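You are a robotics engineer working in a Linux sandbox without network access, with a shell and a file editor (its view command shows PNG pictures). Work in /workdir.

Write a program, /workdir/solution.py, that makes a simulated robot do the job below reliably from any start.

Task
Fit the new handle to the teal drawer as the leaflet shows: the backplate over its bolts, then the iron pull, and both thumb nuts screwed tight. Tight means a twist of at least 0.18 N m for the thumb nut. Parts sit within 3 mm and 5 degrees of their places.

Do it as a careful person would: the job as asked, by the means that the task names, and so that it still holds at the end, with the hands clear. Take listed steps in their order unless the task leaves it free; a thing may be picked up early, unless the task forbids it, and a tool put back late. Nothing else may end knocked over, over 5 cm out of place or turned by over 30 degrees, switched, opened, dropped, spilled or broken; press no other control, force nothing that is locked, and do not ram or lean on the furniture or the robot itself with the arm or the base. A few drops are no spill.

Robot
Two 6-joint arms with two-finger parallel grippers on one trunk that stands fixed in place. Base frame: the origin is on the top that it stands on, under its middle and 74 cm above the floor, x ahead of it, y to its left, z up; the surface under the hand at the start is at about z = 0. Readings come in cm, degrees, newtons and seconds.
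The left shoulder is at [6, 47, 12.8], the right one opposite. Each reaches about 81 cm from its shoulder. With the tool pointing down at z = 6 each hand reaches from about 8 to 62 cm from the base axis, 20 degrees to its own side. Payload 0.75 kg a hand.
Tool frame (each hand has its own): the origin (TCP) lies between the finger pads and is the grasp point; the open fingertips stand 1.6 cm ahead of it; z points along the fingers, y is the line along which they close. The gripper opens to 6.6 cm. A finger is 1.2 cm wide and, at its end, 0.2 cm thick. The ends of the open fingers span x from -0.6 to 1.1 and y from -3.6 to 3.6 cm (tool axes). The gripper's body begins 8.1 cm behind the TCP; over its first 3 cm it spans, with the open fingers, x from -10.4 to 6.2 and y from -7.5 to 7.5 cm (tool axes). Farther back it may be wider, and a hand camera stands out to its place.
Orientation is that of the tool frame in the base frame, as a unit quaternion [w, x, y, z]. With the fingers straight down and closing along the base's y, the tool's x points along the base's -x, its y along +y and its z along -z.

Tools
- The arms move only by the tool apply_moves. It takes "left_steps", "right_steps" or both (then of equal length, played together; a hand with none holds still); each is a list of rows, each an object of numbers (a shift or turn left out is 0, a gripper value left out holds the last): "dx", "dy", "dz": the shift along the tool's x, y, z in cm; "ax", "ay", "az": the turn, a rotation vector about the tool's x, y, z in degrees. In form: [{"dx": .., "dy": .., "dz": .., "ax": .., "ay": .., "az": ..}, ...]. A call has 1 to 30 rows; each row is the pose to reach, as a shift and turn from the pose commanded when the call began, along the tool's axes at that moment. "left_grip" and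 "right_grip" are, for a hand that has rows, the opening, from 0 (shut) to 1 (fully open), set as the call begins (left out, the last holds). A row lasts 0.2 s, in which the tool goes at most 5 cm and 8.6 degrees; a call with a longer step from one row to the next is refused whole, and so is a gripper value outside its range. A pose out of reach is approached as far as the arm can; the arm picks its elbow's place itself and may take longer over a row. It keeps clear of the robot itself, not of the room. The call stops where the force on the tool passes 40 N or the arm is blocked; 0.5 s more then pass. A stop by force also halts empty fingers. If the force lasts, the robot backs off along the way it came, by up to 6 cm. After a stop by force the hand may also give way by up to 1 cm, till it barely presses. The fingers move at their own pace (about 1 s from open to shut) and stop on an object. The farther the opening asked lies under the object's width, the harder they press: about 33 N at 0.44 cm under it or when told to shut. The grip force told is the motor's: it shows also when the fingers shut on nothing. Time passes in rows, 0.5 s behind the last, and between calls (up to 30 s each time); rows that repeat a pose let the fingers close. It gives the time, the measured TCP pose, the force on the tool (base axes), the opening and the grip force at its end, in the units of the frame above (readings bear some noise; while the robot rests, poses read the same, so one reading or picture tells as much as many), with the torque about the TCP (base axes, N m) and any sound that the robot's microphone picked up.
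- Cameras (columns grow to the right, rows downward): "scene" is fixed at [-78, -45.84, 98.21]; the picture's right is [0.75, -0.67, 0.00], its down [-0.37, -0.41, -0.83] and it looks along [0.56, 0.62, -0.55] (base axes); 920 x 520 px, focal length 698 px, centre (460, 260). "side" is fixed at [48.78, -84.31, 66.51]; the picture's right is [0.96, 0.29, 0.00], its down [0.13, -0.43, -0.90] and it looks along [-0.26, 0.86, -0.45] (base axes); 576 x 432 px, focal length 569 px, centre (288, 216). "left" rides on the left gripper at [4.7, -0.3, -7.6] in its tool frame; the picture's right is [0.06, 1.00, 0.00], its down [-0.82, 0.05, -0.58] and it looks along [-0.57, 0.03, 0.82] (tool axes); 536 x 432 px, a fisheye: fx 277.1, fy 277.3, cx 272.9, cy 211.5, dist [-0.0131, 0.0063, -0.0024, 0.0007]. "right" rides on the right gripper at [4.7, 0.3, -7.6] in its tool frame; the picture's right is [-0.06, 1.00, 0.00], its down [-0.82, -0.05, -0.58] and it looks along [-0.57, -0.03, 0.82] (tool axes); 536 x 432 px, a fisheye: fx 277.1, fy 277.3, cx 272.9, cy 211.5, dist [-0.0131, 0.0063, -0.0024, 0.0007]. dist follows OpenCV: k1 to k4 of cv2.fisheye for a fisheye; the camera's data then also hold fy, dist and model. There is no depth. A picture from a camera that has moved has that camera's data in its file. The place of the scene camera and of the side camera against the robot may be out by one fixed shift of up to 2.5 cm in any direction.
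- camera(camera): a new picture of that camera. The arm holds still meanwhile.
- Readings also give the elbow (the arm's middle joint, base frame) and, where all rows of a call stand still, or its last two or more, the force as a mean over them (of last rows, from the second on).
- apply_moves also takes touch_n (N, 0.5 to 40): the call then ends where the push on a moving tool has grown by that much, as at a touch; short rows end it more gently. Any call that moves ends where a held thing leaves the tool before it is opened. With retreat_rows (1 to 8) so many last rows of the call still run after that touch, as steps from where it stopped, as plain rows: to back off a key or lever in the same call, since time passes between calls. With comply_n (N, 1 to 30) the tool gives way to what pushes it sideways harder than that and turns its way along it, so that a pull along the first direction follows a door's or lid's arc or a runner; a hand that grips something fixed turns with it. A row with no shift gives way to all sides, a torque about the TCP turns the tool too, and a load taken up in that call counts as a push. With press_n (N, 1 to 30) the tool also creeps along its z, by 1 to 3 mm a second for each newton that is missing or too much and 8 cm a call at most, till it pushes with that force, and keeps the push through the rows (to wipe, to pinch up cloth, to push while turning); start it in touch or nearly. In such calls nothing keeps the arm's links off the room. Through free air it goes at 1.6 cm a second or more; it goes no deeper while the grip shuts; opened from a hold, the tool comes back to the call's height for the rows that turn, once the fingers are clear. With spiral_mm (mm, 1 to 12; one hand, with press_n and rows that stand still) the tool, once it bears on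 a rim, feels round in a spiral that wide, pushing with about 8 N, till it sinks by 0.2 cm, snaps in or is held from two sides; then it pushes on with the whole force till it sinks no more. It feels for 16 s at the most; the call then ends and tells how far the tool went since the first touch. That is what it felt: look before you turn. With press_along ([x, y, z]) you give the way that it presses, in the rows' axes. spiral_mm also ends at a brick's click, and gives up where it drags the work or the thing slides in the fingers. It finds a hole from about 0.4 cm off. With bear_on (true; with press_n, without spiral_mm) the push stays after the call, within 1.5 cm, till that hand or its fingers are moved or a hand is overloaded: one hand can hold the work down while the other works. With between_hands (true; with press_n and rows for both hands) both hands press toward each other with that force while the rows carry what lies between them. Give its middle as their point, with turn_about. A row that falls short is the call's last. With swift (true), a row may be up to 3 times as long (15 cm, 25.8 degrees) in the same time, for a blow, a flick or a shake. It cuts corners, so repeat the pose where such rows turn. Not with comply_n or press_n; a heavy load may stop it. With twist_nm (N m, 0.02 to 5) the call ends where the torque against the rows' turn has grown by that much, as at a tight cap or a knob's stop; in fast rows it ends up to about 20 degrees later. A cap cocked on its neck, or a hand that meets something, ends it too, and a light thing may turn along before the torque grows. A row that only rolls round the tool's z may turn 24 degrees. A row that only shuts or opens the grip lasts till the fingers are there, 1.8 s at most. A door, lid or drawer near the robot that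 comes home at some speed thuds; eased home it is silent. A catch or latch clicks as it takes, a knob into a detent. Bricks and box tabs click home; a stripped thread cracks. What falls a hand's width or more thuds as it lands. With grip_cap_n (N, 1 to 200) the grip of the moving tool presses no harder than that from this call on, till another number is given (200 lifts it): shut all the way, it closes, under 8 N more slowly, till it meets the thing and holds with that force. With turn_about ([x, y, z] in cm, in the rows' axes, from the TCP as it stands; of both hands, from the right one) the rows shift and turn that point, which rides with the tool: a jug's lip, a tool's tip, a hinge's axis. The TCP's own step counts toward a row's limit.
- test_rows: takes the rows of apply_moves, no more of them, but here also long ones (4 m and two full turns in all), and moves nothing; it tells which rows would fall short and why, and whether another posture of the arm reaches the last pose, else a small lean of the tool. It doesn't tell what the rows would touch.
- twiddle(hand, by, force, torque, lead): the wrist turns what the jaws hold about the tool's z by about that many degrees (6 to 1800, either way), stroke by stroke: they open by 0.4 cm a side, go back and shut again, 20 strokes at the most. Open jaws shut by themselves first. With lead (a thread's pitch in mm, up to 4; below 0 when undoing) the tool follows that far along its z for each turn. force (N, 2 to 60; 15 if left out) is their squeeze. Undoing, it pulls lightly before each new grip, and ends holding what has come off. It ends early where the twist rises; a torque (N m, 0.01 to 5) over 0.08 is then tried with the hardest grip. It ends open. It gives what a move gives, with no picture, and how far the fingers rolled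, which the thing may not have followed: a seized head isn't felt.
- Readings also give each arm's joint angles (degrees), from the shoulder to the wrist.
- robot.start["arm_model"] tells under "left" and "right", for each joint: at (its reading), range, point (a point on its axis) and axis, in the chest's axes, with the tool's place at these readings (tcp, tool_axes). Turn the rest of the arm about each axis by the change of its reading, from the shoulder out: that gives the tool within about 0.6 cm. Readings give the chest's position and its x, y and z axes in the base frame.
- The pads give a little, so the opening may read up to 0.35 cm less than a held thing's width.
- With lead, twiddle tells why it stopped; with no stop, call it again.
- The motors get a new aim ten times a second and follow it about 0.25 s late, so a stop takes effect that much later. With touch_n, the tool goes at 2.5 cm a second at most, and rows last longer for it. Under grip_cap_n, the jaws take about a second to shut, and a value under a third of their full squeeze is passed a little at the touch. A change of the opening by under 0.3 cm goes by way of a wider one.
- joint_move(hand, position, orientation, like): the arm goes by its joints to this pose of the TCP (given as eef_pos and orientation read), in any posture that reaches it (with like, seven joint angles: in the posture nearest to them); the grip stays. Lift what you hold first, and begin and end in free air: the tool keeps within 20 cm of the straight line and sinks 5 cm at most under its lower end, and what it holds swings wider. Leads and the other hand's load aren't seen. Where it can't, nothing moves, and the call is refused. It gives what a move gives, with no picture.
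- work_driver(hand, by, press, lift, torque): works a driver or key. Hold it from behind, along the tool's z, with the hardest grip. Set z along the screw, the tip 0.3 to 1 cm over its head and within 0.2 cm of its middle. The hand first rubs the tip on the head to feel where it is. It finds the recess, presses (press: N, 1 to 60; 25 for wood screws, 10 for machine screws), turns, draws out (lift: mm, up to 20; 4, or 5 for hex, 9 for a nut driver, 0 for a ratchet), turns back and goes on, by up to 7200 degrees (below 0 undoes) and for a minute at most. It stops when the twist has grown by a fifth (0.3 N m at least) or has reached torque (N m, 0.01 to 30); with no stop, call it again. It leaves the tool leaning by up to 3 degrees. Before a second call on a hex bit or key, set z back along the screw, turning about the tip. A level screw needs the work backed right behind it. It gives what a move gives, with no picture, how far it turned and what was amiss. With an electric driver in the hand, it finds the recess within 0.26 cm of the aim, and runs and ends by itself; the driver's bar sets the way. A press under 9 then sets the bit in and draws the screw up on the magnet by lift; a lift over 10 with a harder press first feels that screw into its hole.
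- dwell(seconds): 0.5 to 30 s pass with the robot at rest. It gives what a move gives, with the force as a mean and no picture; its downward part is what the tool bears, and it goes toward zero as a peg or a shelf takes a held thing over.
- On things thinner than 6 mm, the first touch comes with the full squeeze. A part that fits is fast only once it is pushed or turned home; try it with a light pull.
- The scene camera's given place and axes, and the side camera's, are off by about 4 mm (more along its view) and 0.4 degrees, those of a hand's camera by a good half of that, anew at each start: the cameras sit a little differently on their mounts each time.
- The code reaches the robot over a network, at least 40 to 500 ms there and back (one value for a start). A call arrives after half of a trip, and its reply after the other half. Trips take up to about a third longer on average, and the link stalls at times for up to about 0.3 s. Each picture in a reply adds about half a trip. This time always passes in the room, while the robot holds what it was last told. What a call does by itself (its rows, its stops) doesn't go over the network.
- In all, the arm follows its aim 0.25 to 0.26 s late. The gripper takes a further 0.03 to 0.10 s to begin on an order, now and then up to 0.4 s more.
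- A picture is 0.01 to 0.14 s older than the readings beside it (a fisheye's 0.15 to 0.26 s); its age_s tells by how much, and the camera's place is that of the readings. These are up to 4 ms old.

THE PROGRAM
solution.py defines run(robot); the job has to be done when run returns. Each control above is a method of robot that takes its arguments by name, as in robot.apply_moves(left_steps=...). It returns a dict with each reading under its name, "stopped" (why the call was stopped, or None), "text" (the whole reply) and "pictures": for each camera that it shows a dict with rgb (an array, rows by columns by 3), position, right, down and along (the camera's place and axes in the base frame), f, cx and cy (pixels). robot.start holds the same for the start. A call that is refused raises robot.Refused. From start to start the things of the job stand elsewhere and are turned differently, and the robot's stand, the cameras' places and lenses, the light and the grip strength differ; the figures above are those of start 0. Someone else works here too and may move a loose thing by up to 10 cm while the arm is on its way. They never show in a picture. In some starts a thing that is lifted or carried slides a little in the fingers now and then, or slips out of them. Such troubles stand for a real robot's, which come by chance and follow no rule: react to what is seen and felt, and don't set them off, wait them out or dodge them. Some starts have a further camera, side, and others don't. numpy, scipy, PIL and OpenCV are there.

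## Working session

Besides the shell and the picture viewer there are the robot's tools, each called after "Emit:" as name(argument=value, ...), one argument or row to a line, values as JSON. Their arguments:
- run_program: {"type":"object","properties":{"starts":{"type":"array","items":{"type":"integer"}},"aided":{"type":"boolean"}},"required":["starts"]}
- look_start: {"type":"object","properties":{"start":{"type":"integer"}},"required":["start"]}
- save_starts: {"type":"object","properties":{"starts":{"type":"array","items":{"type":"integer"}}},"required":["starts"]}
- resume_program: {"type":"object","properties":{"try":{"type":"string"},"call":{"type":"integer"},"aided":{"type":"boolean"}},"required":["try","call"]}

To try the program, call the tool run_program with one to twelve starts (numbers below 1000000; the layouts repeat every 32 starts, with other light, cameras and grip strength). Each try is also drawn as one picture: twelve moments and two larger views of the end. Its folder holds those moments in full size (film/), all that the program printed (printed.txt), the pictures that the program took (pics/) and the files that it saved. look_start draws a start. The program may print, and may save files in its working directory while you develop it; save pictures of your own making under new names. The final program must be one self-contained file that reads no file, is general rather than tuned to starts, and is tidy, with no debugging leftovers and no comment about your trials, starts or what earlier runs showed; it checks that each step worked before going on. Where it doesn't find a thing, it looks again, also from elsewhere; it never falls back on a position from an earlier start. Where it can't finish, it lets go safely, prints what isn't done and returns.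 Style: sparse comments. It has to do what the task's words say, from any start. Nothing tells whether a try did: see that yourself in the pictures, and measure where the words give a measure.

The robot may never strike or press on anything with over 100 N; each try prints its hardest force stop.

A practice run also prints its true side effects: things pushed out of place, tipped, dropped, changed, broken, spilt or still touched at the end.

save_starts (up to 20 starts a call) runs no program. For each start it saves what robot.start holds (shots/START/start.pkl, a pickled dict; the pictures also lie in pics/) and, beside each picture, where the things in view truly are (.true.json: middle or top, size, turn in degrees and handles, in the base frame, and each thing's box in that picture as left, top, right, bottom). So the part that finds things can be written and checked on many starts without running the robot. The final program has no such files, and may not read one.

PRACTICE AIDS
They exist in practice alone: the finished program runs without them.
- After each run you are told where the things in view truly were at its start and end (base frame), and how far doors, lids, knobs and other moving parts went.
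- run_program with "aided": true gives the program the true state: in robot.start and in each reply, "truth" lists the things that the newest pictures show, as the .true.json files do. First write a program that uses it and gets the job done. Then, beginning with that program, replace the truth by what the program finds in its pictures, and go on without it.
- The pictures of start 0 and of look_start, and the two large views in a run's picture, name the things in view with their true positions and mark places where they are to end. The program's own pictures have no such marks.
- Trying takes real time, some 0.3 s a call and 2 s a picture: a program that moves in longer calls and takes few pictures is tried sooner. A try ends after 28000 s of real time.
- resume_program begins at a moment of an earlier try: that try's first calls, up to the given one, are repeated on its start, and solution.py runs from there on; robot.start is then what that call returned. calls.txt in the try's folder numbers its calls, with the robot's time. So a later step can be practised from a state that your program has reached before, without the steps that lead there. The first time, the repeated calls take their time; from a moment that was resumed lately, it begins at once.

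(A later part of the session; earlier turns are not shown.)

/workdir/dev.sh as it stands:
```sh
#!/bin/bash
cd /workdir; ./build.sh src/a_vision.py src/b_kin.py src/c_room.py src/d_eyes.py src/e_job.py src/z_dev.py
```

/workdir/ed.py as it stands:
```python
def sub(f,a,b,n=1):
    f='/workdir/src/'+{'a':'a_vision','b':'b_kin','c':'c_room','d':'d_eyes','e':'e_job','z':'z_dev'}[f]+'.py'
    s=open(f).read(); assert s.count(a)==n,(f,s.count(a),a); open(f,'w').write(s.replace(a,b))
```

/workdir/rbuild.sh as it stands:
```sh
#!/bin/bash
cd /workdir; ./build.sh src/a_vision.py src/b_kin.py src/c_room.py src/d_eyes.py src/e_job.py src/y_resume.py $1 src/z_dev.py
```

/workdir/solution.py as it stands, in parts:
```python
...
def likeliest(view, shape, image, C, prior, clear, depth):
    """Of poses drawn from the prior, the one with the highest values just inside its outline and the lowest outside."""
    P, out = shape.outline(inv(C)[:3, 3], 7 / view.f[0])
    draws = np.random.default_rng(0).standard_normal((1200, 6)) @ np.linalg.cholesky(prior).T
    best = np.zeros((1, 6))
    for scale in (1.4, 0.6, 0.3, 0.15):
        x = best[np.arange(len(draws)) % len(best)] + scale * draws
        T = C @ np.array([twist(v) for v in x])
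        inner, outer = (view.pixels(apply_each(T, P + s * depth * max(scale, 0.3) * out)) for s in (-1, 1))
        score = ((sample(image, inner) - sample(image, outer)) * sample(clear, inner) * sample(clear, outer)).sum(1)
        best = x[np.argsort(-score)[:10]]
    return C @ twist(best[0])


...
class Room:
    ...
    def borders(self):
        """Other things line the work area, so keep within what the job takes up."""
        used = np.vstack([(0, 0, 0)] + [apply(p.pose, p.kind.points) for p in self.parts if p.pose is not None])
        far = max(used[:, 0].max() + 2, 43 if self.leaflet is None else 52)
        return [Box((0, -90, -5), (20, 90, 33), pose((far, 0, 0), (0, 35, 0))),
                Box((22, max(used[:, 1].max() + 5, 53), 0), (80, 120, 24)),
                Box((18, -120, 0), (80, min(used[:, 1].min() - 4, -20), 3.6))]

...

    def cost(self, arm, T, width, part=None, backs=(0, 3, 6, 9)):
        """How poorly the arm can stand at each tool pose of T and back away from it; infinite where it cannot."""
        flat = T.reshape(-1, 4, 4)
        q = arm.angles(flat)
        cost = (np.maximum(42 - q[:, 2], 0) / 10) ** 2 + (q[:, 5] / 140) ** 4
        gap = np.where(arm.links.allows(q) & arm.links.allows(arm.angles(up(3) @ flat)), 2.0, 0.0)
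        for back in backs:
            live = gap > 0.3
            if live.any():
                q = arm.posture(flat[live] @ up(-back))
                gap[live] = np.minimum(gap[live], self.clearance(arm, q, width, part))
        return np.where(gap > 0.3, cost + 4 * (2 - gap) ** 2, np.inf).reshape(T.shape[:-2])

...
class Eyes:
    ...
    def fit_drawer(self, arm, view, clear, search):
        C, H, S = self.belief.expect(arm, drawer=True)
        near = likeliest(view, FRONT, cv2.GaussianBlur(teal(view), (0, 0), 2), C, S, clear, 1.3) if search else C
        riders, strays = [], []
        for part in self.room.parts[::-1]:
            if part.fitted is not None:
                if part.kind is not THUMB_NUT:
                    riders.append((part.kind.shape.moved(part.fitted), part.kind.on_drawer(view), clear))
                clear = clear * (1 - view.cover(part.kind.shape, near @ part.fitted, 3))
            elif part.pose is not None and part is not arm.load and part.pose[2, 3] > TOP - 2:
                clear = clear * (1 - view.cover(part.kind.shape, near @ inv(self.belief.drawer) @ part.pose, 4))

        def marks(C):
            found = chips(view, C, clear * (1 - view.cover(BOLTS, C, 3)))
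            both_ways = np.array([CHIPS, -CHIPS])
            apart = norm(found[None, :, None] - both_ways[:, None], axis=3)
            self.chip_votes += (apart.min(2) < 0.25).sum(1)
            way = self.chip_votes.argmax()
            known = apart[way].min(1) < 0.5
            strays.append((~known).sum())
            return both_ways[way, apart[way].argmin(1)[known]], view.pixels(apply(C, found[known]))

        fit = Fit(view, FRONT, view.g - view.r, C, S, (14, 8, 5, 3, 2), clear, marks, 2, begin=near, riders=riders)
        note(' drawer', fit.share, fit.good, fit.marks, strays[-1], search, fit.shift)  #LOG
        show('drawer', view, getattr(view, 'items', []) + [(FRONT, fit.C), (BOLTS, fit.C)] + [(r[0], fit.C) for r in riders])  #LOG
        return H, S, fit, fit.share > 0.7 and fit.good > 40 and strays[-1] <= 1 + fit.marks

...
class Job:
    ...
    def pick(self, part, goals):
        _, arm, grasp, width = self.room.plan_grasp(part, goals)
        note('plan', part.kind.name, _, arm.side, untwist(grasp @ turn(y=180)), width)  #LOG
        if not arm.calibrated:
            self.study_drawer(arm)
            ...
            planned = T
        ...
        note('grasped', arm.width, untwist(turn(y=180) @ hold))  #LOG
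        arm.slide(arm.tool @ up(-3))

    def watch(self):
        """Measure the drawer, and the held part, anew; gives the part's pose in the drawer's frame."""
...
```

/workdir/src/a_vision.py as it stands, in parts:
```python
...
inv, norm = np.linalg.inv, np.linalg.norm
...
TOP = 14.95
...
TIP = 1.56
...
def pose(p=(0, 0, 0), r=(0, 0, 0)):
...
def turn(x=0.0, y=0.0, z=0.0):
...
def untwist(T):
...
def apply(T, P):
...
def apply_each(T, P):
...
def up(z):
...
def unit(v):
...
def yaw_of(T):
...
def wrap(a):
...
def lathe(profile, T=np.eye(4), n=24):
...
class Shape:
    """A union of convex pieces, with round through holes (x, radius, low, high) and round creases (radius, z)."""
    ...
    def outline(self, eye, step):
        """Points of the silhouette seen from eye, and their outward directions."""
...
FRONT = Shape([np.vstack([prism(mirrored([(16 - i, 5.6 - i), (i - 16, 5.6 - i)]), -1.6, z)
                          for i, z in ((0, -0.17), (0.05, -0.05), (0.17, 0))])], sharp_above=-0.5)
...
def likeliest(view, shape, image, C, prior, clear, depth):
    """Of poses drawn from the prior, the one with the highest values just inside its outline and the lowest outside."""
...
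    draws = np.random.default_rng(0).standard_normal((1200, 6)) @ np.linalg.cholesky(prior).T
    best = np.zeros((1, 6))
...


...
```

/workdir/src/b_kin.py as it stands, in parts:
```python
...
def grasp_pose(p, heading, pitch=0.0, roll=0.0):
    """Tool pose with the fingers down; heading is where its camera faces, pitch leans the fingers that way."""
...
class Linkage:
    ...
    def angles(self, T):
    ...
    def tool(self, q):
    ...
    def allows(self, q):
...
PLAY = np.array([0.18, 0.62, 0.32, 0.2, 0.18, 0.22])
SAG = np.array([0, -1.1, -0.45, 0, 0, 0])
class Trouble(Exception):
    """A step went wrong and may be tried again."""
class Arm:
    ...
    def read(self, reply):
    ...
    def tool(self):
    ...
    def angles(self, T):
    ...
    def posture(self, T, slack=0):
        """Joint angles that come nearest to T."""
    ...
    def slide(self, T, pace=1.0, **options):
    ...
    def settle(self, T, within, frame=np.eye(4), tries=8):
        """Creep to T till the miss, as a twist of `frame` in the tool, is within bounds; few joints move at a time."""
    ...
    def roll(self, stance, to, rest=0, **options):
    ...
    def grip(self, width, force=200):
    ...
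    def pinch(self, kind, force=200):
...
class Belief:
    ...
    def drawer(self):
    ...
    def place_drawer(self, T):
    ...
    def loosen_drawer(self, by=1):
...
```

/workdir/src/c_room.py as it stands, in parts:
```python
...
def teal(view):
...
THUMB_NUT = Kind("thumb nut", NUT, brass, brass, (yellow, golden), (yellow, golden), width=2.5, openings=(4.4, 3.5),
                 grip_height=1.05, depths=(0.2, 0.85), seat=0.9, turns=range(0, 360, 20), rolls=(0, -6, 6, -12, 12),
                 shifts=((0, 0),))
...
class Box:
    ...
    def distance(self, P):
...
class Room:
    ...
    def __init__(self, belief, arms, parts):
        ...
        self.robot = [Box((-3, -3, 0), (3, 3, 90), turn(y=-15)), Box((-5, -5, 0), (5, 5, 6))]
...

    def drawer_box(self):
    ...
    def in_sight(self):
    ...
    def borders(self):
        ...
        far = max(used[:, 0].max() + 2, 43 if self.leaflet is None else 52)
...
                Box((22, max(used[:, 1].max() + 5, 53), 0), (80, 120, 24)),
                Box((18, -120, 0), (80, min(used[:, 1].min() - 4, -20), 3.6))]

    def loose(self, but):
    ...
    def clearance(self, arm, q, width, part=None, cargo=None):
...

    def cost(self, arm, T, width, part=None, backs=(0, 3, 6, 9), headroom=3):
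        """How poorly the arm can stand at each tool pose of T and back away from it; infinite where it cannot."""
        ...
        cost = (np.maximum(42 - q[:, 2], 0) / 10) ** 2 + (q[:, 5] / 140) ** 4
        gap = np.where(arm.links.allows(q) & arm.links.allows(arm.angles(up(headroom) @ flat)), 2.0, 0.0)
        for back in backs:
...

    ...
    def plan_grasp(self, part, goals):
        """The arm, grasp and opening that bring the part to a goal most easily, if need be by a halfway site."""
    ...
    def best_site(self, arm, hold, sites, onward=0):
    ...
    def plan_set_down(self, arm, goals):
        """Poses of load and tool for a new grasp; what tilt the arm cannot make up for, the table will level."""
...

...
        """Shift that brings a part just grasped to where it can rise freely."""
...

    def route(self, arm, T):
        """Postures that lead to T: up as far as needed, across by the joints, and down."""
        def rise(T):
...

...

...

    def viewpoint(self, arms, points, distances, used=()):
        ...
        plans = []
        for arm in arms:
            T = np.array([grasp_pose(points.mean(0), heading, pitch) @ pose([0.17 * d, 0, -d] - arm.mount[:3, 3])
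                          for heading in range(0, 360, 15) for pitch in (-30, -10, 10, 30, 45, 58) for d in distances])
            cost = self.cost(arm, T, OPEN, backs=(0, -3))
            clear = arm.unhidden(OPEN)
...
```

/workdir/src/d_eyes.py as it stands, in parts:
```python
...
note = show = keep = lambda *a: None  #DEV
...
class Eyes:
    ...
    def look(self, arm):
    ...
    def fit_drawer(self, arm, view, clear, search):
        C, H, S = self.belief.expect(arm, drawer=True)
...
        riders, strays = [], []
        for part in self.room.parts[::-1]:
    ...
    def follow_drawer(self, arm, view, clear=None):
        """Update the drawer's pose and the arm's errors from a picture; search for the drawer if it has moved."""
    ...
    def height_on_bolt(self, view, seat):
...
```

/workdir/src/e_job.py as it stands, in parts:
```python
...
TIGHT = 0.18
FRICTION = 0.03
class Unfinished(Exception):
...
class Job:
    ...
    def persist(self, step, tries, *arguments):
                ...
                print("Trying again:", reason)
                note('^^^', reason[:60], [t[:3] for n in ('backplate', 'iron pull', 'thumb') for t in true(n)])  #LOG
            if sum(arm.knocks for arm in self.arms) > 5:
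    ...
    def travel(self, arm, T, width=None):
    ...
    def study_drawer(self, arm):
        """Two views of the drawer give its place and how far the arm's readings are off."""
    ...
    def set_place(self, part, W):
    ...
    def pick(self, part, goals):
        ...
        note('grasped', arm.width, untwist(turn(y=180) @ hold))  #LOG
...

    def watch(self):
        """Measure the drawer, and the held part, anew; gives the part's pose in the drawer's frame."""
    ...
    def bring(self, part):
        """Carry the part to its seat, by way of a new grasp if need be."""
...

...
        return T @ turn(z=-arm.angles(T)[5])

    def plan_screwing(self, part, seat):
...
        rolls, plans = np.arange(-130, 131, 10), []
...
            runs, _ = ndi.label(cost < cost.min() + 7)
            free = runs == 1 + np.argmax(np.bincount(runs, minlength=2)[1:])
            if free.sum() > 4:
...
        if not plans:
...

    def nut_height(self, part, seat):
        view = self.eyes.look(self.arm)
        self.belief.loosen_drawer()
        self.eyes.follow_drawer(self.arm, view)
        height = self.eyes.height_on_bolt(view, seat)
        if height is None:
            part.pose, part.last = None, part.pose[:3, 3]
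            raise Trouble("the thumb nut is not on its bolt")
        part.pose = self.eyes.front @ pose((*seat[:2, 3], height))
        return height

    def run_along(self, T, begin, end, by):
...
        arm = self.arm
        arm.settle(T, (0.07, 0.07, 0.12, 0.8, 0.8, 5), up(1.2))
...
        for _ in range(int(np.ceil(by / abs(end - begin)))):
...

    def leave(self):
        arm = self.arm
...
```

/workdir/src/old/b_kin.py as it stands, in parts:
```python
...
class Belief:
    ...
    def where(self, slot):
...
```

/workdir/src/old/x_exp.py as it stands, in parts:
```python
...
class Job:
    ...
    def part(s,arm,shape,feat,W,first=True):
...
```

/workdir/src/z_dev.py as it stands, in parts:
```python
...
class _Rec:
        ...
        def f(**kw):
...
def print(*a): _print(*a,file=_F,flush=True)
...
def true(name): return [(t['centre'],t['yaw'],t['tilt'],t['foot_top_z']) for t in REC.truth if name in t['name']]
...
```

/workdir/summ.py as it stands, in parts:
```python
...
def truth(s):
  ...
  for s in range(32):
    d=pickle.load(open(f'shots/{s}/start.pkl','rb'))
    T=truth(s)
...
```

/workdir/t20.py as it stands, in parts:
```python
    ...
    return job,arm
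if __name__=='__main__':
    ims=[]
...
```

```bash
cd /workdir && python3 - <<'E'
from ed import sub
# base block and way out
sub('c',"""        for arm in arms:
            foot = pose((arm.links.shoulder[0] - 2, arm.links.shoulder[1], 0))
            self.robot += [Box((-9, -9, 0), (9, 9, 3), foot), Box((-6, -6, 0), (6, 6, 17), foot)]
""","""        feet = [pose(arm.links.shoulder * [1, 1, 0]) for arm in arms]
        self.robot += [Box((-20, -6, 0), (5.5, 6, 17), foot) for foot in feet]
        self.bases = [Box((-20, -10.3, 2.5), (10.3, 10.3, 9.5), foot) for foot in feet]
""")
sub('c',"""        return [Box((0, -90, -5), (20, 90, 33), pose((far, 0, 0), (0, 35, 0))),
""","""        return [*self.bases, Box((0, -90, -5), (20, 90, 33), pose((far, 0, 0), (0, 35, 0))),
""")
sub('c',"""    def route(self, arm, T):
""","""    def way_out(self, arm):
        \"\"\"Shift that brings a part just grasped to where it can rise freely.\"\"\"
        cargo, plans = apply(arm.hold, arm.load.kind.points), []
        shifts = [-3 * arm.tool[:3, 2], (0, 0, 3), *lathe([(1.5, 1), (3, 1), (5, 1), (7, 1)], n=12)]
        for shift in shifts:
            way = np.array([up(z) @ pose(shift) @ arm.tool for z in (0, 3, 7, 11)])
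            gaps = [box.gap(apply_each(way, cargo)).min() for box in self.in_sight() + self.bases]
            gaps += [box.distance(apply(way[0], cargo)).min() + 0.7 for box in self.loose(arm.load)]
            gaps += [self.clearance(arm, arm.posture(way), arm.width, arm.load).min() + 0.5]
            gaps += [1.5 if arm.links.allows(arm.angles(way[0])) else 0]
            plans.append(min(gaps) - 0.03 * norm(shift[:2]) * bool(plans))
        return np.array(shifts[np.argmax(plans)])

    def route(self, arm, T):
""")
sub('e',"""        arm.slide(arm.tool @ up(-3))

    def watch""","""        T, shift = arm.tool, self.room.way_out(arm)
        note('way out', shift)  #LOG
        if shift[2] < 1.5:
            arm.slide(up(shift[2]) @ T)
        arm.slide(pose(shift) @ T)

    def watch""")
# drawer search
sub('a',"""    P, out = shape.outline(inv(C)[:3, 3], 7 / view.f[0])
""","""    P, out = Shape(shape.pieces).outline(inv(C)[:3, 3], 7 / view.f[0])
    out = unit(out * [1, 1, 0])
""")
sub('d',"""        near = likeliest(view, FRONT, cv2.GaussianBlur(teal(view), (0, 0), 2), C, S, clear, 1.3) if search else C
""","""        paint = cv2.GaussianBlur(np.where(view.g > 250, 0.06, teal(view)), (0, 0), 2)
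        near = likeliest(view, FRONT, paint, C, S, clear, 1.3) if search else C
""")
s=open('src/e_job.py').read()
a=s.index("    def screwing_pose("); b=s.index("    def leave(self):")
s=s[:a]+'''    def screwing_pose(self, arm, seat, height, lean):
        """Tool over a bolt with its fingertips at this height and the wrist in the middle of its roll."""
        nut = apply(self.eyes.front, (*seat[:2, 3], 2))
        away = nut - arm.links.shoulder
        T = grasp_pose(nut, np.degrees(np.arctan2(away[1], away[0])), lean) @ up(2 - height - TIP)
        return T @ turn(z=-arm.angles(T)[5])

    def plan_screwing(self, part, seat):
        """The arm for a bolt, the lean it needs to reach it, its range of roll there, and the roll for looking."""
        rolls, plans = np.arange(-130, 131, 10), []
        for arm, lean in itertools.product(self.arms, range(0, 11)):
            T = self.screwing_pose(arm, seat, 1.2, lean) @ np.array([turn(z=roll) for roll in rolls])
            cost = self.room.cost(arm, T, 3.5, part, (0,), headroom=0.5)
            runs, _ = ndi.label(cost < cost.min() + 7)
            free = runs == 1 + np.argmax(np.bincount(runs, minlength=2)[1:])
            if free.sum() > 4:
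                plans.append((cost.min() + 0.3 * (~free).sum() + lean - (arm is self.arm), arm, lean, rolls[free]))
        if not plans:
            raise Unfinished("no hand can stand over the bolt")
        _, arm, lean, (low, *_, high) = min(plans, key=lambda plan: plan[0])
        along = yaw_of(inv(self.screwing_pose(arm, seat, 0, lean)) @ self.eyes.front)
        facing = min(wrap(along + np.array([60, -60, 120, -120])), key=abs)
        return arm, lean, low, high, np.clip(facing, low, high - 40)

    def nut_height(self, part, seat):
        view = self.eyes.look(self.arm)
        self.belief.loosen_drawer()
        self.eyes.follow_drawer(self.arm, view)
        height = self.eyes.height_on_bolt(view, seat)
        if height is None:
            part.pose, part.last = None, part.pose[:3, 3]
            raise Trouble("the thumb nut is not on its bolt")
        part.pose = self.eyes.front @ pose((*seat[:2, 3], height))
        return height

    def run_along(self, T, begin, end, by):
        """Spin the nut with a light grip, in strokes from one roll of the wrist to another; true while it runs free."""
        arm = self.arm
        arm.settle(T, (0.07, 0.07, 0.12, 0.8, 0.8, 5), up(1.2))
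        aim, trim, free = arm.posture(T, 4), np.zeros(6), True
        for _ in range(int(np.ceil(by / abs(end - begin)))):
            arm.roll(aim + SAG + trim, begin)
            trim = np.clip(trim + 0.5 * (aim - arm.q), -0.6 * PLAY, 0.6 * PLAY)
            arm.pinch(THUMB_NUT, 16)
            free = arm.roll(aim + SAG + trim, end, twist_nm=0.085)
            note('  stroke', round(arm.q[5] - begin), free, arm.torque, arm.width, (inv(self.eyes.front) @ arm.tool @ up(TIP))[:3, 3], trim[:3], [t[:3] for t in true('thumb') if norm(t[0][:2] - arm.tool[:2, 3]) < 4])  #LOG
            arm.grip(3.6)
            if not free:
                break
        arm.roll(aim + SAG + trim, aim[5])
        return free

    def wrench(self, T, way):
        """A short stroke with the hardest grip and the nut in the middle of the pads; gives the twist reached."""
        arm, twists = self.arm, []
        arm.settle(T @ pose((-0.22, 0, 0)), (0.08, 0.08, 0.1, 0.8, 0.8, 3), up(1.2))
        stance = arm.q + arm.lag
        arm.pinch(THUMB_NUT)
        while len(twists) < 4 and max(twists, default=0) < 0.3:
            arm.roll(stance, stance[5] + way * (6 + 4 * len(twists)), rest=2)
            twists.append(way * arm.torque - FRICTION)
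        note('  wrench', np.array(twists), arm.lag[5], arm.width, (inv(self.eyes.front) @ arm.tool @ up(TIP))[:3, 3], [t[:3] for t in true('thumb') if norm(t[0][:2] - arm.tool[:2, 3]) < 4])  #LOG
        arm.grip(3.6)
        arm.roll(stance, stance[5])
        return max(twists)

    def tighten(self, part, seat, tool_at):
        """Wrench till the twist is well beyond tight or will not grow; gives it, or None if the nut still runs."""
        twists = []
        while len(twists) < 12 and sum(np.clip(np.array(twists) - TIGHT, 0, 0.09)) < 0.2:
            if len(twists) % 3 == 0:
                height = self.nut_height(part, seat)
            twists.append(self.wrench(tool_at(max(height + 0.3, 1.25)) @ turn(z=12 * (len(twists) % 3)), 1))
            if twists[-1] < 0.07:
                return None
        return max(twists)

    def screw(self, part, seat):
        arm, lean, low, high, facing = self.plan_screwing(part, seat)
        if not arm.calibrated:
            self.study_drawer(arm)

        def tool_at(height):
            return self.screwing_pose(arm, seat, height, lean) @ turn(z=facing)

        note('screw', arm.side, lean, low, high, facing)  #LOG
        self.travel(arm, self.screwing_pose(arm, seat, 4.6, lean + 4) @ turn(z=facing), 3.7)
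        self.nut_height(part, seat)
        arm.slide(tool_at(1.8), 0.6)
        try:
            for _ in range(8):
                if self.run_along(tool_at(max(self.nut_height(part, seat) + 0.1, 1.4)), low, high, 1300):
                    continue
                twist = self.tighten(part, seat, tool_at)
                if twist and self.nut_height(part, seat) < part.kind.seat + 0.3:
                    return twist
                if twist:
                    for _ in range(4):
                        self.wrench(tool_at(1.6), -1)
                    self.run_along(tool_at(1.6), high, low, 720)
            raise Trouble("the thumb nut does not run down its bolt")
        finally:
            arm.grip(3.7)
            arm.slide(up(3.5) @ arm.tool)

    def fit(self, part):
        seat = self.bring(part)
        if part.kind is THUMB_NUT:
            twist = self.screw(part, seat)
            print(f"Twist on the thumb nut: {twist:.2f} N m{'' if twist >= TIGHT else ', which is not tight'}.")
            seat = pose((*seat[:2, 3], part.kind.seat))
        part.fitted = seat

'''+s[b:]
open('src/e_job.py','w').write(s)
sub('c',"part=None, backs=(0, 3, 6, 9)):","part=None, backs=(0, 3, 6, 9), headroom=3):")
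sub('c',"arm.angles(up(3) @ flat)","arm.angles(up(headroom) @ flat)")
E
python3 t20.py 024 "((8,[224,277,282]),)"; python3 t20.py 022 "((3,[80]),(4,[233]),(1,[185,192]),(5,[397]))"
cat > t16.py <<'E'
from dbg import *
from e_job import *
from summ import truth
import types,time,sys
from multiprocessing import Pool
def lean(G):
    z=G[:3,2]; y=G[:3,1]; x=G[:3,0]; return 'p%.0f r%.0f'%(np.degrees(np.arctan2(-x[2],-z[2]))+0.01,np.degrees(np.arcsin(y[2]))+0.01)
def setup(s):
    d=pickle.load(open(f'shots/{s}/start.pkl','rb')); job=Job(types.SimpleNamespace(start=d)); b,room=job.belief,job.room; nuts=job.parts[2:]
    for t in truth(s):
        P=lambda z:pose([*t['centre'][:2],z],[0,0,t['yaw']])
        if 'drawer' in t['name']: b.place_drawer(P(TOP)); job.eyes.front=b.drawer
        if 'backplate' in t['name']: job.set_place(job.parts[0],P(1.4))
        if 'iron pull' in t['name']: job.parts[1].pose=P(0)
        if 'thumb' in t['name']: nuts.pop().pose=P(0)
        if t['name']=='leaflet' and t['centre'][1]>-30: room.leaflet=P(0)@turn(z=90)@pose((-9.6,0,0),(0,35,0))
    return job
def plan(job):
    b,room=job.belief,job.room; out=''
    for p in job.parts:
        if p.pose is None: out+=' | ?'; continue
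        seats=job.seats(p); goals=[b.drawer@s for s in seats]; out+=' |'
        for k in range(3):
            try: c,arm,G,w=room.plan_grasp(p,goals)
            except Trouble as e: out+=' FAIL'; break
            gap=room.clearance(arm,arm.angles((p.pose@G)[None]),w,p)[0]
            arm.load,arm.hold,arm.taken=p,inv(G),inv(G); W=room.best_site(arm,arm.hold,goals); direct=W is not None
            if not direct: W=room.plan_set_down(arm,goals)[0]
            out+=f' {arm.side[0].upper()}{c:.0f} {lean(G)}'.replace(' p0','').replace(' r0','')+(f' g{gap:.1f}' if gap<1.5 else '')
            arm.q=arm.angles(p.pose@G); arm.width=p.kind.width; sh=room.way_out(arm)
            if sh[2]<1.5: out+=f' out{norm(sh[:2]):.0f}'
            arm.q=arm.angles(pose(sh)@p.pose@G)
            try: room.route(arm,up(4)@W@G)
            except Trouble: out+=' NOROUTE'
            arm.load=None; p.pose=W
            if direct:
                seat=min(seats,key=lambda s:norm((b.drawer@s-W)[:3,3]))
                if p.kind is THUMB_NUT:
                    try: a,l,lo,hi,f=job.plan_screwing(p,seat); out+=f' s{a.side[0]}'+(f' lean{l}' if l else '')+(f' {hi-lo}' if hi-lo<260 else '')
                    except Unfinished: out+=' NOSCREW'
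                p.fitted=seat; break
            out+=f' >{W[:3,3].round().astype(int)}'
    return out
def one(s): return f'{s:2d}'+plan(setup(s))
if __name__=='__main__':
    for l in Pool(2).map(one,range(32)): print(l)
E
python3 t16.py
```

```text
024/8:224  drawer 0.7702702702702703 139 0 0 True [-0.9 -0.9 -0.8  0.5  1.9 -0.8]
0.2 s [ 0.92 -0.07 -0.08 -0.95 -1.29  0.77]
024/8:277  drawer 0.0 16 0 0 False [ 0. -0.  0. -0. -0. -0.]
024/8:277  drawer 0.28205128205128205 94 4 0 True [-0.3 -1.3  0.  -0.1  0.1  4.6]
TROUBLE the drawer is not where it was
0.3 s [ 1.56 -0.25  0.42 -2.36 -1.42 -1.58]
024/8:282  drawer 0.06504065040650407 37 0 1 False [ 0.1 -0.3  0.  -0.1 -0.1 -0.4]
024/8:282  drawer 0.8676470588235294 196 5 0 True [-0.3 -1.2 -0.   0.1  0.   4.6]
0.3 s [ 1.55 -0.29  0.48 -2.34 -1.44 -1.6 ]
022/3:80  drawer 1.0 221 5 0 True [-0.   0.1  1.1 -1.9 -0.7 -2.4]
0.2 s [ 0.78  0.31  0.2  -1.4   0.41 -1.02]
022/4:233  drawer 0.6708860759493671 166 3 0 True [-0.1 -1.1  0.4 -0.3 -0.   1.4]
022/4:233  drawer 0.9102564102564102 191 2 0 True [-0.1 -0.9  0.3  0.4  0.6  2.1]
0.3 s [-0.24 -0.02 -0.03  0.29  0.71 -0.31]
022/1:185  drawer 0.02702702702702703 14 0 2 False [-0. -0. -0. -0.  0.  0.]
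022/1:185  drawer 0.9557522123893806 197 2 2 True [ 0.9 -0.3 -0.   0.   0.1 -3.9]
0.3 s [ 0.13  0.3   0.23 -1.94 -1.33  0.06]
022/1:192  drawer 0.10256410256410256 35 0 4 False [ 0.  -0.2 -0.  -0.  -0.1  0.1]
022/1:192  drawer 0.8382352941176471 149 6 1 True [ 1.  -1.2  0.1 -0.4  0.3 -4.7]
0.3 s [ 0.16  0.29  0.21 -2.04 -1.22  0.37]
022/5:397  drawer 0.007936507936507936 11 0 4 False [-0.  0. -0.  0.  0.  0.]
022/5:397  drawer 0.9864864864864865 91 3 1 True [ 1.2  0.8  0.  -0.1  0.  -2.8]
0.3 s [-0.63  0.32  0.14  0.17 -3.12  2.98]
 0 | L0 out5 | L1 | L1 p-12 sl | L9 p-35 sl
 1 | L2 p12 | L0 | R3 p-24 sl | L3 p-24 sl
 2 | L5 p-24 | L0 | R0 sl | R10 >[14 -3 15] L0 sl
 3 | L1 | L0 | R4 p-24 sl | R10 >[14 -6  0] L0 sl
 4 | L0 | L4 p-12 r24 out5 | L0 sl | R4 p-24 sl
 5 | L0 | L0 | R6 p-24 r6 g1.3 sr | R16 p-24 g1.2 >[10 -6  0] L0 sl
 6 | L0 | L0 | R1 p-12 sl | R9 p-35 g1.2 sl
 7 | L1 p12 | L1 p12 r12 | R0 sr | L3 p-24 sl
 8 | L1 p-12 out7 | L0 | L0 sl | R2 p-12 sl
 9 | L1 p-12 | L1 r-12 | R1 p-12 sr | R6 p-24 sl
10 | L6 p12 g1.5 | L1 r-12 | L3 p-24 sl | L3 p-12 sl
11 | L0 | L1 r-12 out3 | R0 sr | R2 p-12 sl
12 | L6 r-6 g1.0 | L3 r24 | R1 p-12 sr lean1 | L6 p-35 sl
13 | L4 p-12 r6 | L2 p-12 r12 | R2 p-12 sr | R0 sr
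14 | L1 p-12 | L0 | R0 sr | R15 p-12 r-6 g1.2 >[14  6  0] L0 sl
15 | L0 | L0 | L0 sl | R2 p-12 sl
16 | L0 | L0 | R3 p-12 r6 sr | R4 p-12 r6 sl
17 | L3 p24 | L7 p-35 r12 out5 | R1 p-12 sr | L1 sl
18 | L0 | L1 r-12 | R0 sl | R2 p-12 sl
19 | L3 p12 r-6 | L2 r-12 | R4 p-24 sl | L11 p-35 r6 sl
20 | L0 | L1 p12 r-12 | R0 sr | R14 p-24 r6 g0.8 sl
21 | L0 | L0 | R1 p-12 sl | R10 >[17  1 15] L0 sl
22 | L0 | L4 p-12 r24 out7 | L0 sl | L0 sl
23 | L5 r-6 g1.2 | L1 r-12 out2 | L4 p-24 g1.5 sl | FAIL
24 | L3 p12 | L2 p-12 r-12 out5 | R0 sr | R14 p-12 r6 >[14  2  0] L1 sl
25 | L1 p-12 | L1 p-12 out5 | L3 p-24 sl | R0 sr
26 | L3 p-12 r-6 | L0 | R4 p-24 sl | L1 p-12 sl
27 | L0 | L3 r-24 | L3 p-24 sl | L0 sl
28 | L0 | L0 | R1 p-12 sl | R10 >[17  1 15] L0 sl
29 | L0 out2 | L1 p-12 | L0 sl | L0 sl
30 | L0 | L0 | L0 sl | L3 p-24 sl
31 | L3 p24 | L6 p-35 | R2 p-12 sr | R0 sr
```

```bash
cd /workdir && python3 - <<'E'
from t16 import *
job=setup(23); D=job.belief.drawer; print(untwist(D)); 
for p in job.parts: print(p.kind.name,p.pose[:3,3],apply(inv(D),p.pose[:3,3]))
print(job.room.leaflet is not None and job.room.leaflet[:3,3])
E
python3 mont.py v/a.png 2 0.9 $(ls shots/23/pics/*.png)
```

```text
[ 25.     8.2   14.95   0.     0.   -90.  ]
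backplate [30.6 32.2  1.4] [-24.     5.6  -13.55]
pull [23.7 47.8  0. ] [-39.6   -1.3  -14.95]
thumb nut [15.3 15.4  0. ] [ -7.2   -9.7  -14.95]
thumb nut [33.8 -0.8  0. ] [  9.     8.8  -14.95]
False
```

View /workdir/v/a.png

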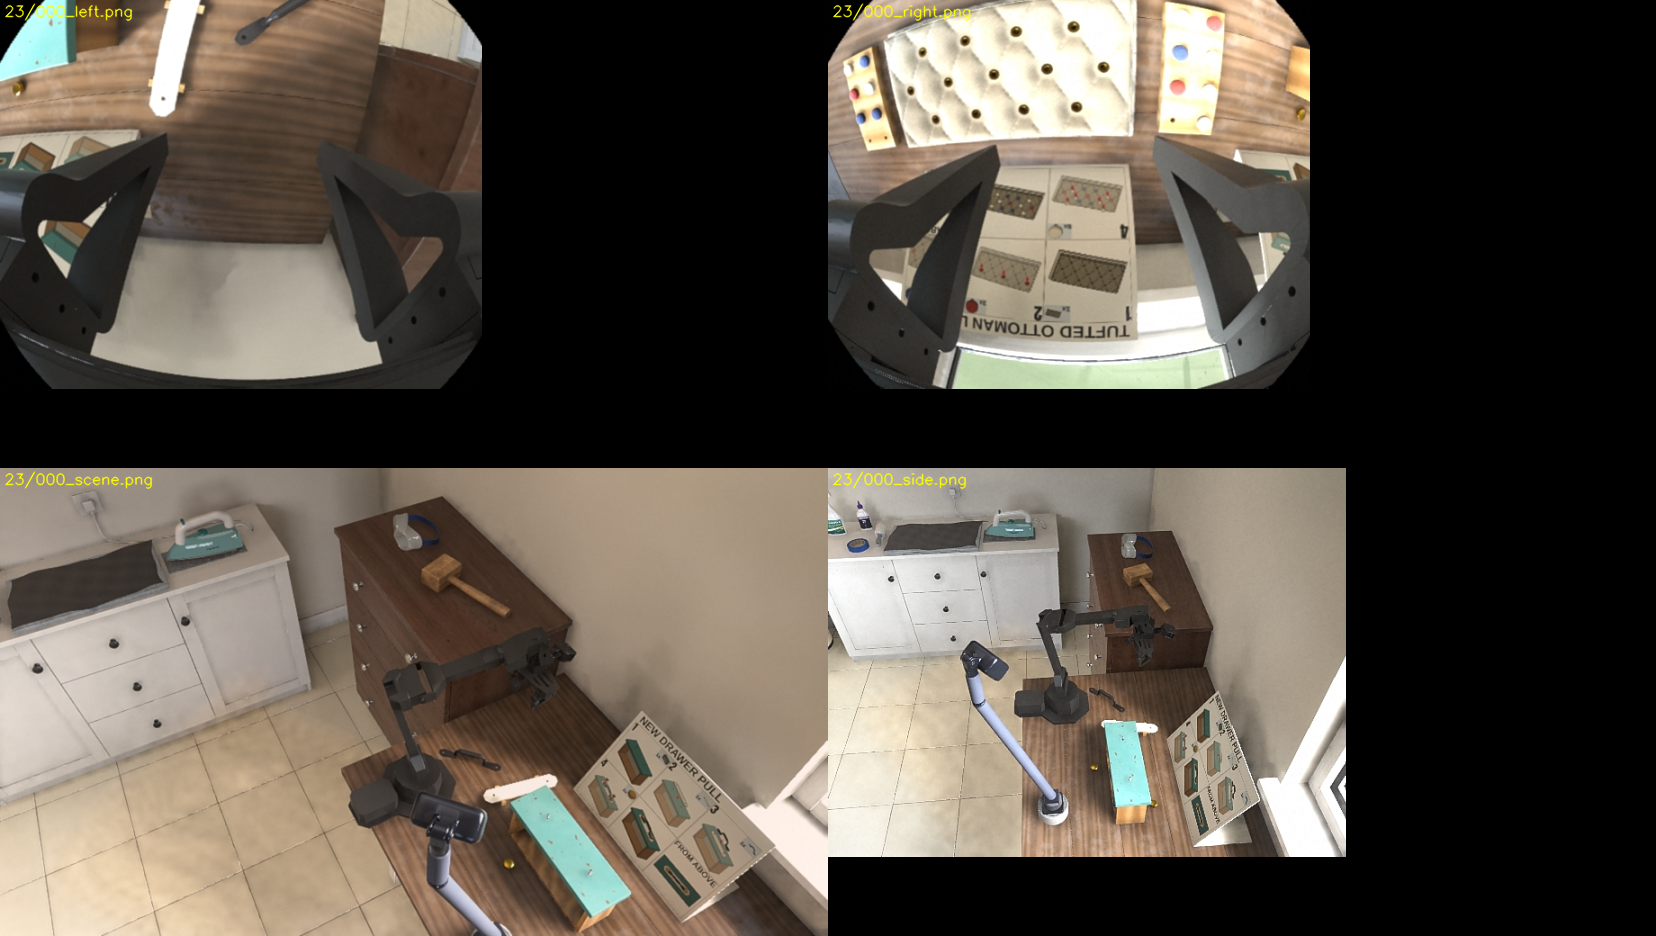

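```bash
cd /workdir && ./dev.sh && echo ok
```

```text
ok
```

Emit:
run_program(
  starts=[4,12,17,20,23,31],
  aided=true,
)

```text
start 4: the program ran to its end; ended at 389 s after 197 calls; force stops 0; side effects: none; picture: runs/027_start4/film.png
truly, at the start (base frame, cm): painted drawer middle [31.0, 11.9, 8.5], turned -75.0 degrees; enamel backplate middle [40.3, 36.6, 1.6], turned 9.0 degrees; iron pull middle [23.4, 45.8, 2.0], turned -174.0 degrees; thumb nut middle [31.6, -14.8, 0.8], turned -94.0 degrees; thumb nut middle [15.5, 4.5, 0.8], turned -30.0 degrees; wooden rest middle [40.3, 36.6, 0.7], turned -81.0 degrees; covered button middle [31.7, -32.3, 2.1], turned 90.0 degrees; padded ottoman lid middle [34.5, -60.0, 2.5], turned -90.0 degrees; covered button middle [26.1, -32.3, 2.1], turned 90.0 degrees; covered button middle [37.3, -32.3, 2.1], turned 90.0 degrees; covered button middle [31.7, -26.7, 2.1], turned 90.0 degrees; button block middle [34.5, -29.5, 1.1], turned -90.0 degrees; covered button middle [26.1, -26.7, 2.1], turned 90.0 degrees; covered button middle [37.3, -26.7, 2.1], turned 90.0 degrees; covered button middle [42.9, -26.7, 2.1], turned 90.0 degrees; leaflet middle [61.9, -60.0, 13.3], turned -90.0 degrees
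truly, at the end (base frame, cm): painted drawer middle [28.3, 1.7, 8.5], turned 14.0 degrees; enamel backplate middle [28.3, 1.6, 15.2], turned 14.0 degrees; iron pull middle [28.3, 1.7, 17.4], turned -165.0 degrees; thumb nut middle [31.6, -14.8, 0.8], turned -94.0 degrees; thumb nut middle [36.0, 3.6, 16.7], turned 65.0 degrees; covered button middle [31.7, -32.3, 2.1], turned 90.0 degrees; padded ottoman lid middle [34.5, -60.0, 2.5], turned -90.0 degrees; covered button middle [26.1, -32.3, 2.1], turned 90.0 degrees; covered button middle [37.3, -32.3, 2.1], turned 90.0 degrees; covered button middle [31.7, -26.7, 2.1], turned 90.0 degrees; button block middle [34.5, -29.5, 1.1], turned -90.0 degrees; covered button middle [26.1, -26.7, 2.1], turned 90.0 degrees; wooden rest middle [40.3, 36.6, 0.7], turned -81.0 degrees; covered button middle [37.3, -26.7, 2.1], turned 90.0 degrees; covered button middle [42.9, -26.7, 2.1], turned 90.0 degrees; leaflet middle [61.9, -60.0, 13.3], turned -90.0 degrees

start 12: the program ran to its end; ended at 684 s after 410 calls; force stops 0; side effects: none; picture: runs/027_start12/film.png
truly, at the start (base frame, cm): painted drawer middle [34.1, 6.7, 8.5], turned 95.0 degrees; enamel backplate middle [29.8, 30.2, 1.6], turned 6.0 degrees; iron pull middle [39.5, 45.7, 2.0], turned 175.0 degrees; thumb nut middle [10.5, -20.2, 0.8], turned 169.0 degrees; thumb nut middle [35.2, -19.3, 0.8], turned 155.0 degrees; wooden rest middle [29.8, 30.2, 0.7], turned -84.0 degrees; leaflet middle [56.3, 12.0, 13.3], turned -90.0 degrees; covered button middle [26.7, -31.7, 2.1], turned 90.0 degrees; covered button middle [32.3, -31.7, 2.1], turned 90.0 degrees; covered button middle [21.1, -31.7, 2.1], turned 90.0 degrees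; covered button middle [37.9, -31.7, 2.1], turned 90.0 degrees; button block middle [29.5, -34.5, 1.1], turned -90.0 degrees; covered button middle [26.7, -37.3, 2.1], turned 90.0 degrees; covered button middle [32.3, -37.3, 2.1], turned 90.0 degrees; covered button middle [21.1, -37.3, 2.1], turned 90.0 degrees
truly, at the end (base frame, cm): painted drawer middle [35.5, 6.8, 8.5], turned 96.0 degrees; enamel backplate middle [35.6, 6.8, 15.2], turned -84.0 degrees; iron pull middle [35.6, 6.8, 17.4], turned 96.0 degrees; thumb nut middle [34.7, 14.8, 16.7], turned 91.0 degrees; thumb nut middle [36.4, -1.1, 16.7], turned 144.0 degrees; covered button middle [26.7, -37.3, 2.1], turned 90.0 degrees; covered button middle [21.1, -37.3, 2.1], turned 90.0 degrees; covered button middle [32.3, -37.3, 2.1], turned 90.0 degrees; covered button middle [26.7, -31.7, 2.1], turned 90.0 degrees; covered button middle [21.1, -31.7, 2.1], turned 90.0 degrees; covered button middle [32.3, -31.7, 2.1], turned 90.0 degrees; button block middle [29.5, -34.5, 1.1], turned -90.0 degrees; covered button middle [37.9, -31.7, 2.1], turned 90.0 degrees; wooden rest middle [29.8, 30.2, 0.7], turned -84.0 degrees; padded ottoman lid middle [29.5, -65.0, 2.5], turned -90.0 degrees; leaflet middle [56.9, -65.0, 13.3], turned -90.0 degrees

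start 17: the program ran to its end; ended at 699 s after 354 calls; force stops 0; side effects: none; picture: runs/027_start17/film.png
truly, at the start (base frame, cm): painted drawer middle [40.6, -0.2, 8.5], turned -85.0 degrees; enamel backplate middle [34.5, 34.0, 1.6], turned 1.0 degrees; iron pull middle [23.0, 51.8, 2.0], turned 171.0 degrees; thumb nut middle [22.2, 17.3, 0.8], turned 88.0 degrees; thumb nut middle [20.8, -11.2, 0.8], turned -167.0 degrees; padded ottoman lid middle [34.5, -55.0, 2.5], turned -90.0 degrees; wooden rest middle [34.5, 34.0, 0.7], turned -89.0 degrees; covered button middle [31.7, -27.3, 2.1], turned 90.0 degrees; covered button middle [26.1, -27.3, 2.1], turned 90.0 degrees; covered button middle [37.3, -27.3, 2.1], turned 90.0 degrees; button block middle [34.5, -24.5, 1.1], turned -90.0 degrees; covered button middle [31.7, -21.7, 2.1], turned 90.0 degrees; covered button middle [26.1, -21.7, 2.1], turned 90.0 degrees; leaflet middle [61.9, -55.0, 13.3], turned -90.0 degrees; covered button middle [37.3, -21.7, 2.1], turned 90.0 degrees; leaflet middle [61.1, 21.2, 13.3], turned -89.0 degrees
truly, at the end (base frame, cm): painted drawer middle [41.4, 0.4, 8.5], turned -84.0 degrees; enamel backplate middle [41.5, 0.3, 15.2], turned -84.0 degrees; iron pull middle [41.4, 0.5, 17.4], turned -84.0 degrees; thumb nut middle [40.6, 8.4, 16.7], turned 19.0 degrees; thumb nut middle [42.2, -7.6, 16.7], turned 98.0 degrees; padded ottoman lid middle [34.5, -55.0, 2.5], turned -90.0 degrees; covered button middle [26.1, -27.3, 2.1], turned 90.0 degrees; wooden rest middle [34.5, 33.9, 0.7], turned -89.0 degrees; covered button middle [31.7, -27.3, 2.1], turned 90.0 degrees; covered button middle [37.3, -27.3, 2.1], turned 90.0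 degrees; covered button middle [26.1, -21.7, 2.1], turned 90.0 degrees; covered button middle [31.7, -21.7, 2.1], turned 90.0 degrees; button block middle [34.5, -24.5, 1.1], turned -90.0 degrees; covered button middle [37.3, -21.7, 2.1], turned 90.0 degrees; covered button middle [42.9, -21.7, 2.1], turned 90.0 degrees; leaflet middle [61.9, -55.0, 13.3], turned -90.0 degrees

start 20: the program ran to its end; ended at 98 s after 47 calls; force stops 0; side effects: none; picture: runs/027_start20/film.png
truly, at the start (base frame, cm): painted drawer middle [27.2, 2.1, 8.5], turned 89.0 degrees; enamel backplate middle [31.0, 27.6, 1.6], turned -2.0 degrees; iron pull middle [41.6, 6.8, 2.0], turned 84.0 degrees; thumb nut middle [26.5, -18.3, 0.8], turned -96.0 degrees; thumb nut middle [35.6, -20.8, 0.8], turned -37.0 degrees; wooden rest middle [31.0, 27.6, 0.7], turned -92.0 degrees; covered button middle [31.7, -36.7, 2.1], turned 90.0 degrees; covered button middle [26.1, -36.7, 2.1], turned 90.0 degrees; covered button middle [37.3, -36.7, 2.1], turned 90.0 degrees; covered button middle [42.9, -36.7, 2.1], turned 90.0 degrees; button block middle [34.5, -39.5, 1.1], turned -90.0 degrees; covered button middle [31.7, -42.3, 2.1], turned 90.0 degrees; leaflet middle [61.5, -5.6, 13.3], turned -92.0 degrees; covered button middle [26.1, -42.3, 2.1], turned 90.0 degrees; covered button middle [37.3, -42.3, 2.1], turned 90.0 degrees
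truly, at the end (base frame, cm): painted drawer middle [27.2, 2.1, 8.5], turned 89.0 degrees; enamel backplate middle [32.4, 21.5, 1.0], turned -18.0 degrees; iron pull middle [41.6, 6.8, 2.0], turned 84.0 degrees; thumb nut middle [26.5, -18.3, 0.8], turned -96.0 degrees; thumb nut middle [35.6, -20.8, 0.8], turned -37.0 degrees; covered button middle [26.1, -42.3, 2.1], turned 90.0 degrees; covered button middle [31.7, -42.3, 2.1], turned 90.0 degrees; covered button middle [26.1, -36.7, 2.1], turned 90.0 degrees; covered button middle [31.7, -36.7, 2.1], turned 90.0 degrees; covered button middle [37.3, -42.3, 2.1], turned 90.0 degrees; covered button middle [37.3, -36.7, 2.1], turned 90.0 degrees; button block middle [34.5, -39.5, 1.1], turned -90.0 degrees; covered button middle [42.9, -36.7, 2.1], turned 90.0 degrees; wooden rest middle [30.6, 26.4, 0.7], turned -93.0 degrees; padded ottoman lid middle [34.5, -70.0, 2.5], turned -90.0 degrees

start 23: the program ran to its end; ended at 348 s after 203 calls; force stops 0; side effects: none; picture: runs/027_start23/film.png
truly, at the start (base frame, cm): painted drawer middle [25.0, 8.2, 8.5], turned -90.0 degrees; enamel backplate middle [30.6, 32.2, 1.6], turned -12.0 degrees; iron pull middle [23.7, 47.8, 2.0], turned 133.0 degrees; thumb nut middle [33.8, -0.8, 0.8], turned 171.0 degrees; thumb nut middle [15.3, 15.4, 0.8], turned -109.0 degrees; wooden rest middle [30.6, 32.2, 0.7], turned -102.0 degrees; padded ottoman lid middle [29.5, -60.0, 2.5], turned -90.0 degrees; covered button middle [32.3, -32.3, 2.1], turned 90.0 degrees; covered button middle [26.7, -32.3, 2.1], turned 90.0 degrees; covered button middle [21.1, -32.3, 2.1], turned 90.0 degrees; button block middle [29.5, -29.5, 1.1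], turned -90.0 degrees; covered button middle [32.3, -26.7, 2.1], turned 90.0 degrees; covered button middle [26.7, -26.7, 2.1], turned 90.0 degrees; covered button middle [37.9, -26.7, 2.1], turned 90.0 degrees; covered button middle [21.1, -26.7, 2.1], turned 90.0 degrees; leaflet middle [56.9, -60.0, 13.3], turned -90.0 degrees
truly, at the end (base frame, cm): painted drawer middle [25.0, 8.3, 8.5], turned -90.0 degrees; enamel backplate middle [25.1, 8.4, 15.2], turned -90.0 degrees; iron pull middle [25.0, 8.2, 17.4], turned 89.0 degrees; thumb nut middle [33.8, -0.8, 0.8], turned 171.0 degrees; thumb nut middle [25.1, 16.3, 16.7], turned -47.0 degrees; padded ottoman lid middle [29.5, -60.0, 2.5], turned -90.0 degrees; covered button middle [32.3, -32.3, 2.1], turned 90.0 degrees; covered button middle [26.7, -32.3, 2.1], turned 90.0 degrees; covered button middle [21.1, -32.3, 2.1], turned 90.0 degrees; wooden rest middle [30.6, 32.3, 0.7], turned -102.0 degrees; button block middle [29.5, -29.5, 1.1], turned -90.0 degrees; covered button middle [32.3, -26.7, 2.1], turned 90.0 degrees; covered button middle [26.7, -26.7, 2.1], turned 90.0 degrees; covered button middle [37.9, -26.7, 2.1], turned 90.0 degrees; covered button middle [21.1, -26.7, 2.1], turned 90.0 degrees; leaflet middle [56.9, -60.0, 13.3], turned -90.0 degrees

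start 31: the program ran to its end; ended at 678 s after 416 calls; force stops 0; side effects: none; picture: runs/027_start31/film.png
truly, at the start (base frame, cm): painted drawer middle [28.6, -9.2, 8.5], turned 84.0 degrees; enamel backplate middle [27.4, 26.7, 1.6], turned -21.0 degrees; iron pull middle [26.3, 39.8, 2.0], turned -9.0 degrees; thumb nut middle [15.0, -9.3, 0.8], turned 36.0 degrees; thumb nut middle [45.0, -2.0, 0.8], turned -130.0 degrees; wooden rest middle [27.4, 26.7, 0.7], turned -111.0 degrees; leaflet middle [59.6, -0.8, 13.3], turned -92.0 degrees; covered button middle [26.1, -36.7, 2.1], turned 90.0 degrees; covered button middle [31.7, -36.7, 2.1], turned 90.0 degrees; covered button middle [37.3, -36.7, 2.1], turned 90.0 degrees; covered button middle [42.9, -36.7, 2.1], turned 90.0 degrees; button block middle [34.5, -39.5, 1.1], turned -90.0 degrees; covered button middle [26.1, -42.3, 2.1], turned 90.0 degrees; covered button middle [31.7, -42.3, 2.1], turned 90.0 degrees; covered button middle [37.3, -42.3, 2.1], turned 90.0 degrees
truly, at the end (base frame, cm): painted drawer middle [29.7, -10.8, 8.5], turned 79.0 degrees; enamel backplate middle [29.7, -10.9, 15.2], turned -101.0 degrees; iron pull middle [29.7, -10.9, 17.4], turned 79.0 degrees; thumb nut middle [31.3, -3.0, 16.7], turned -112.0 degrees; thumb nut middle [28.1, -18.7, 16.7], turned -94.0 degrees; covered button middle [26.1, -42.3, 2.1], turned 90.0 degrees; covered button middle [31.7, -42.3, 2.1], turned 90.0 degrees; covered button middle [26.1, -36.7, 2.1], turned 90.0 degrees; covered button middle [31.7, -36.7, 2.1], turned 90.0 degrees; covered button middle [37.3, -42.3, 2.1], turned 90.0 degrees; covered button middle [37.3, -36.7, 2.1],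 turned 90.0 degrees; button block middle [34.5, -39.5, 1.1], turned -90.0 degrees; covered button middle [42.9, -36.7, 2.1], turned 90.0 degrees; wooden rest middle [27.4, 26.7, 0.7], turned -111.0 degrees; padded ottoman lid middle [34.5, -70.0, 2.5], turned -90.0 degrees
```

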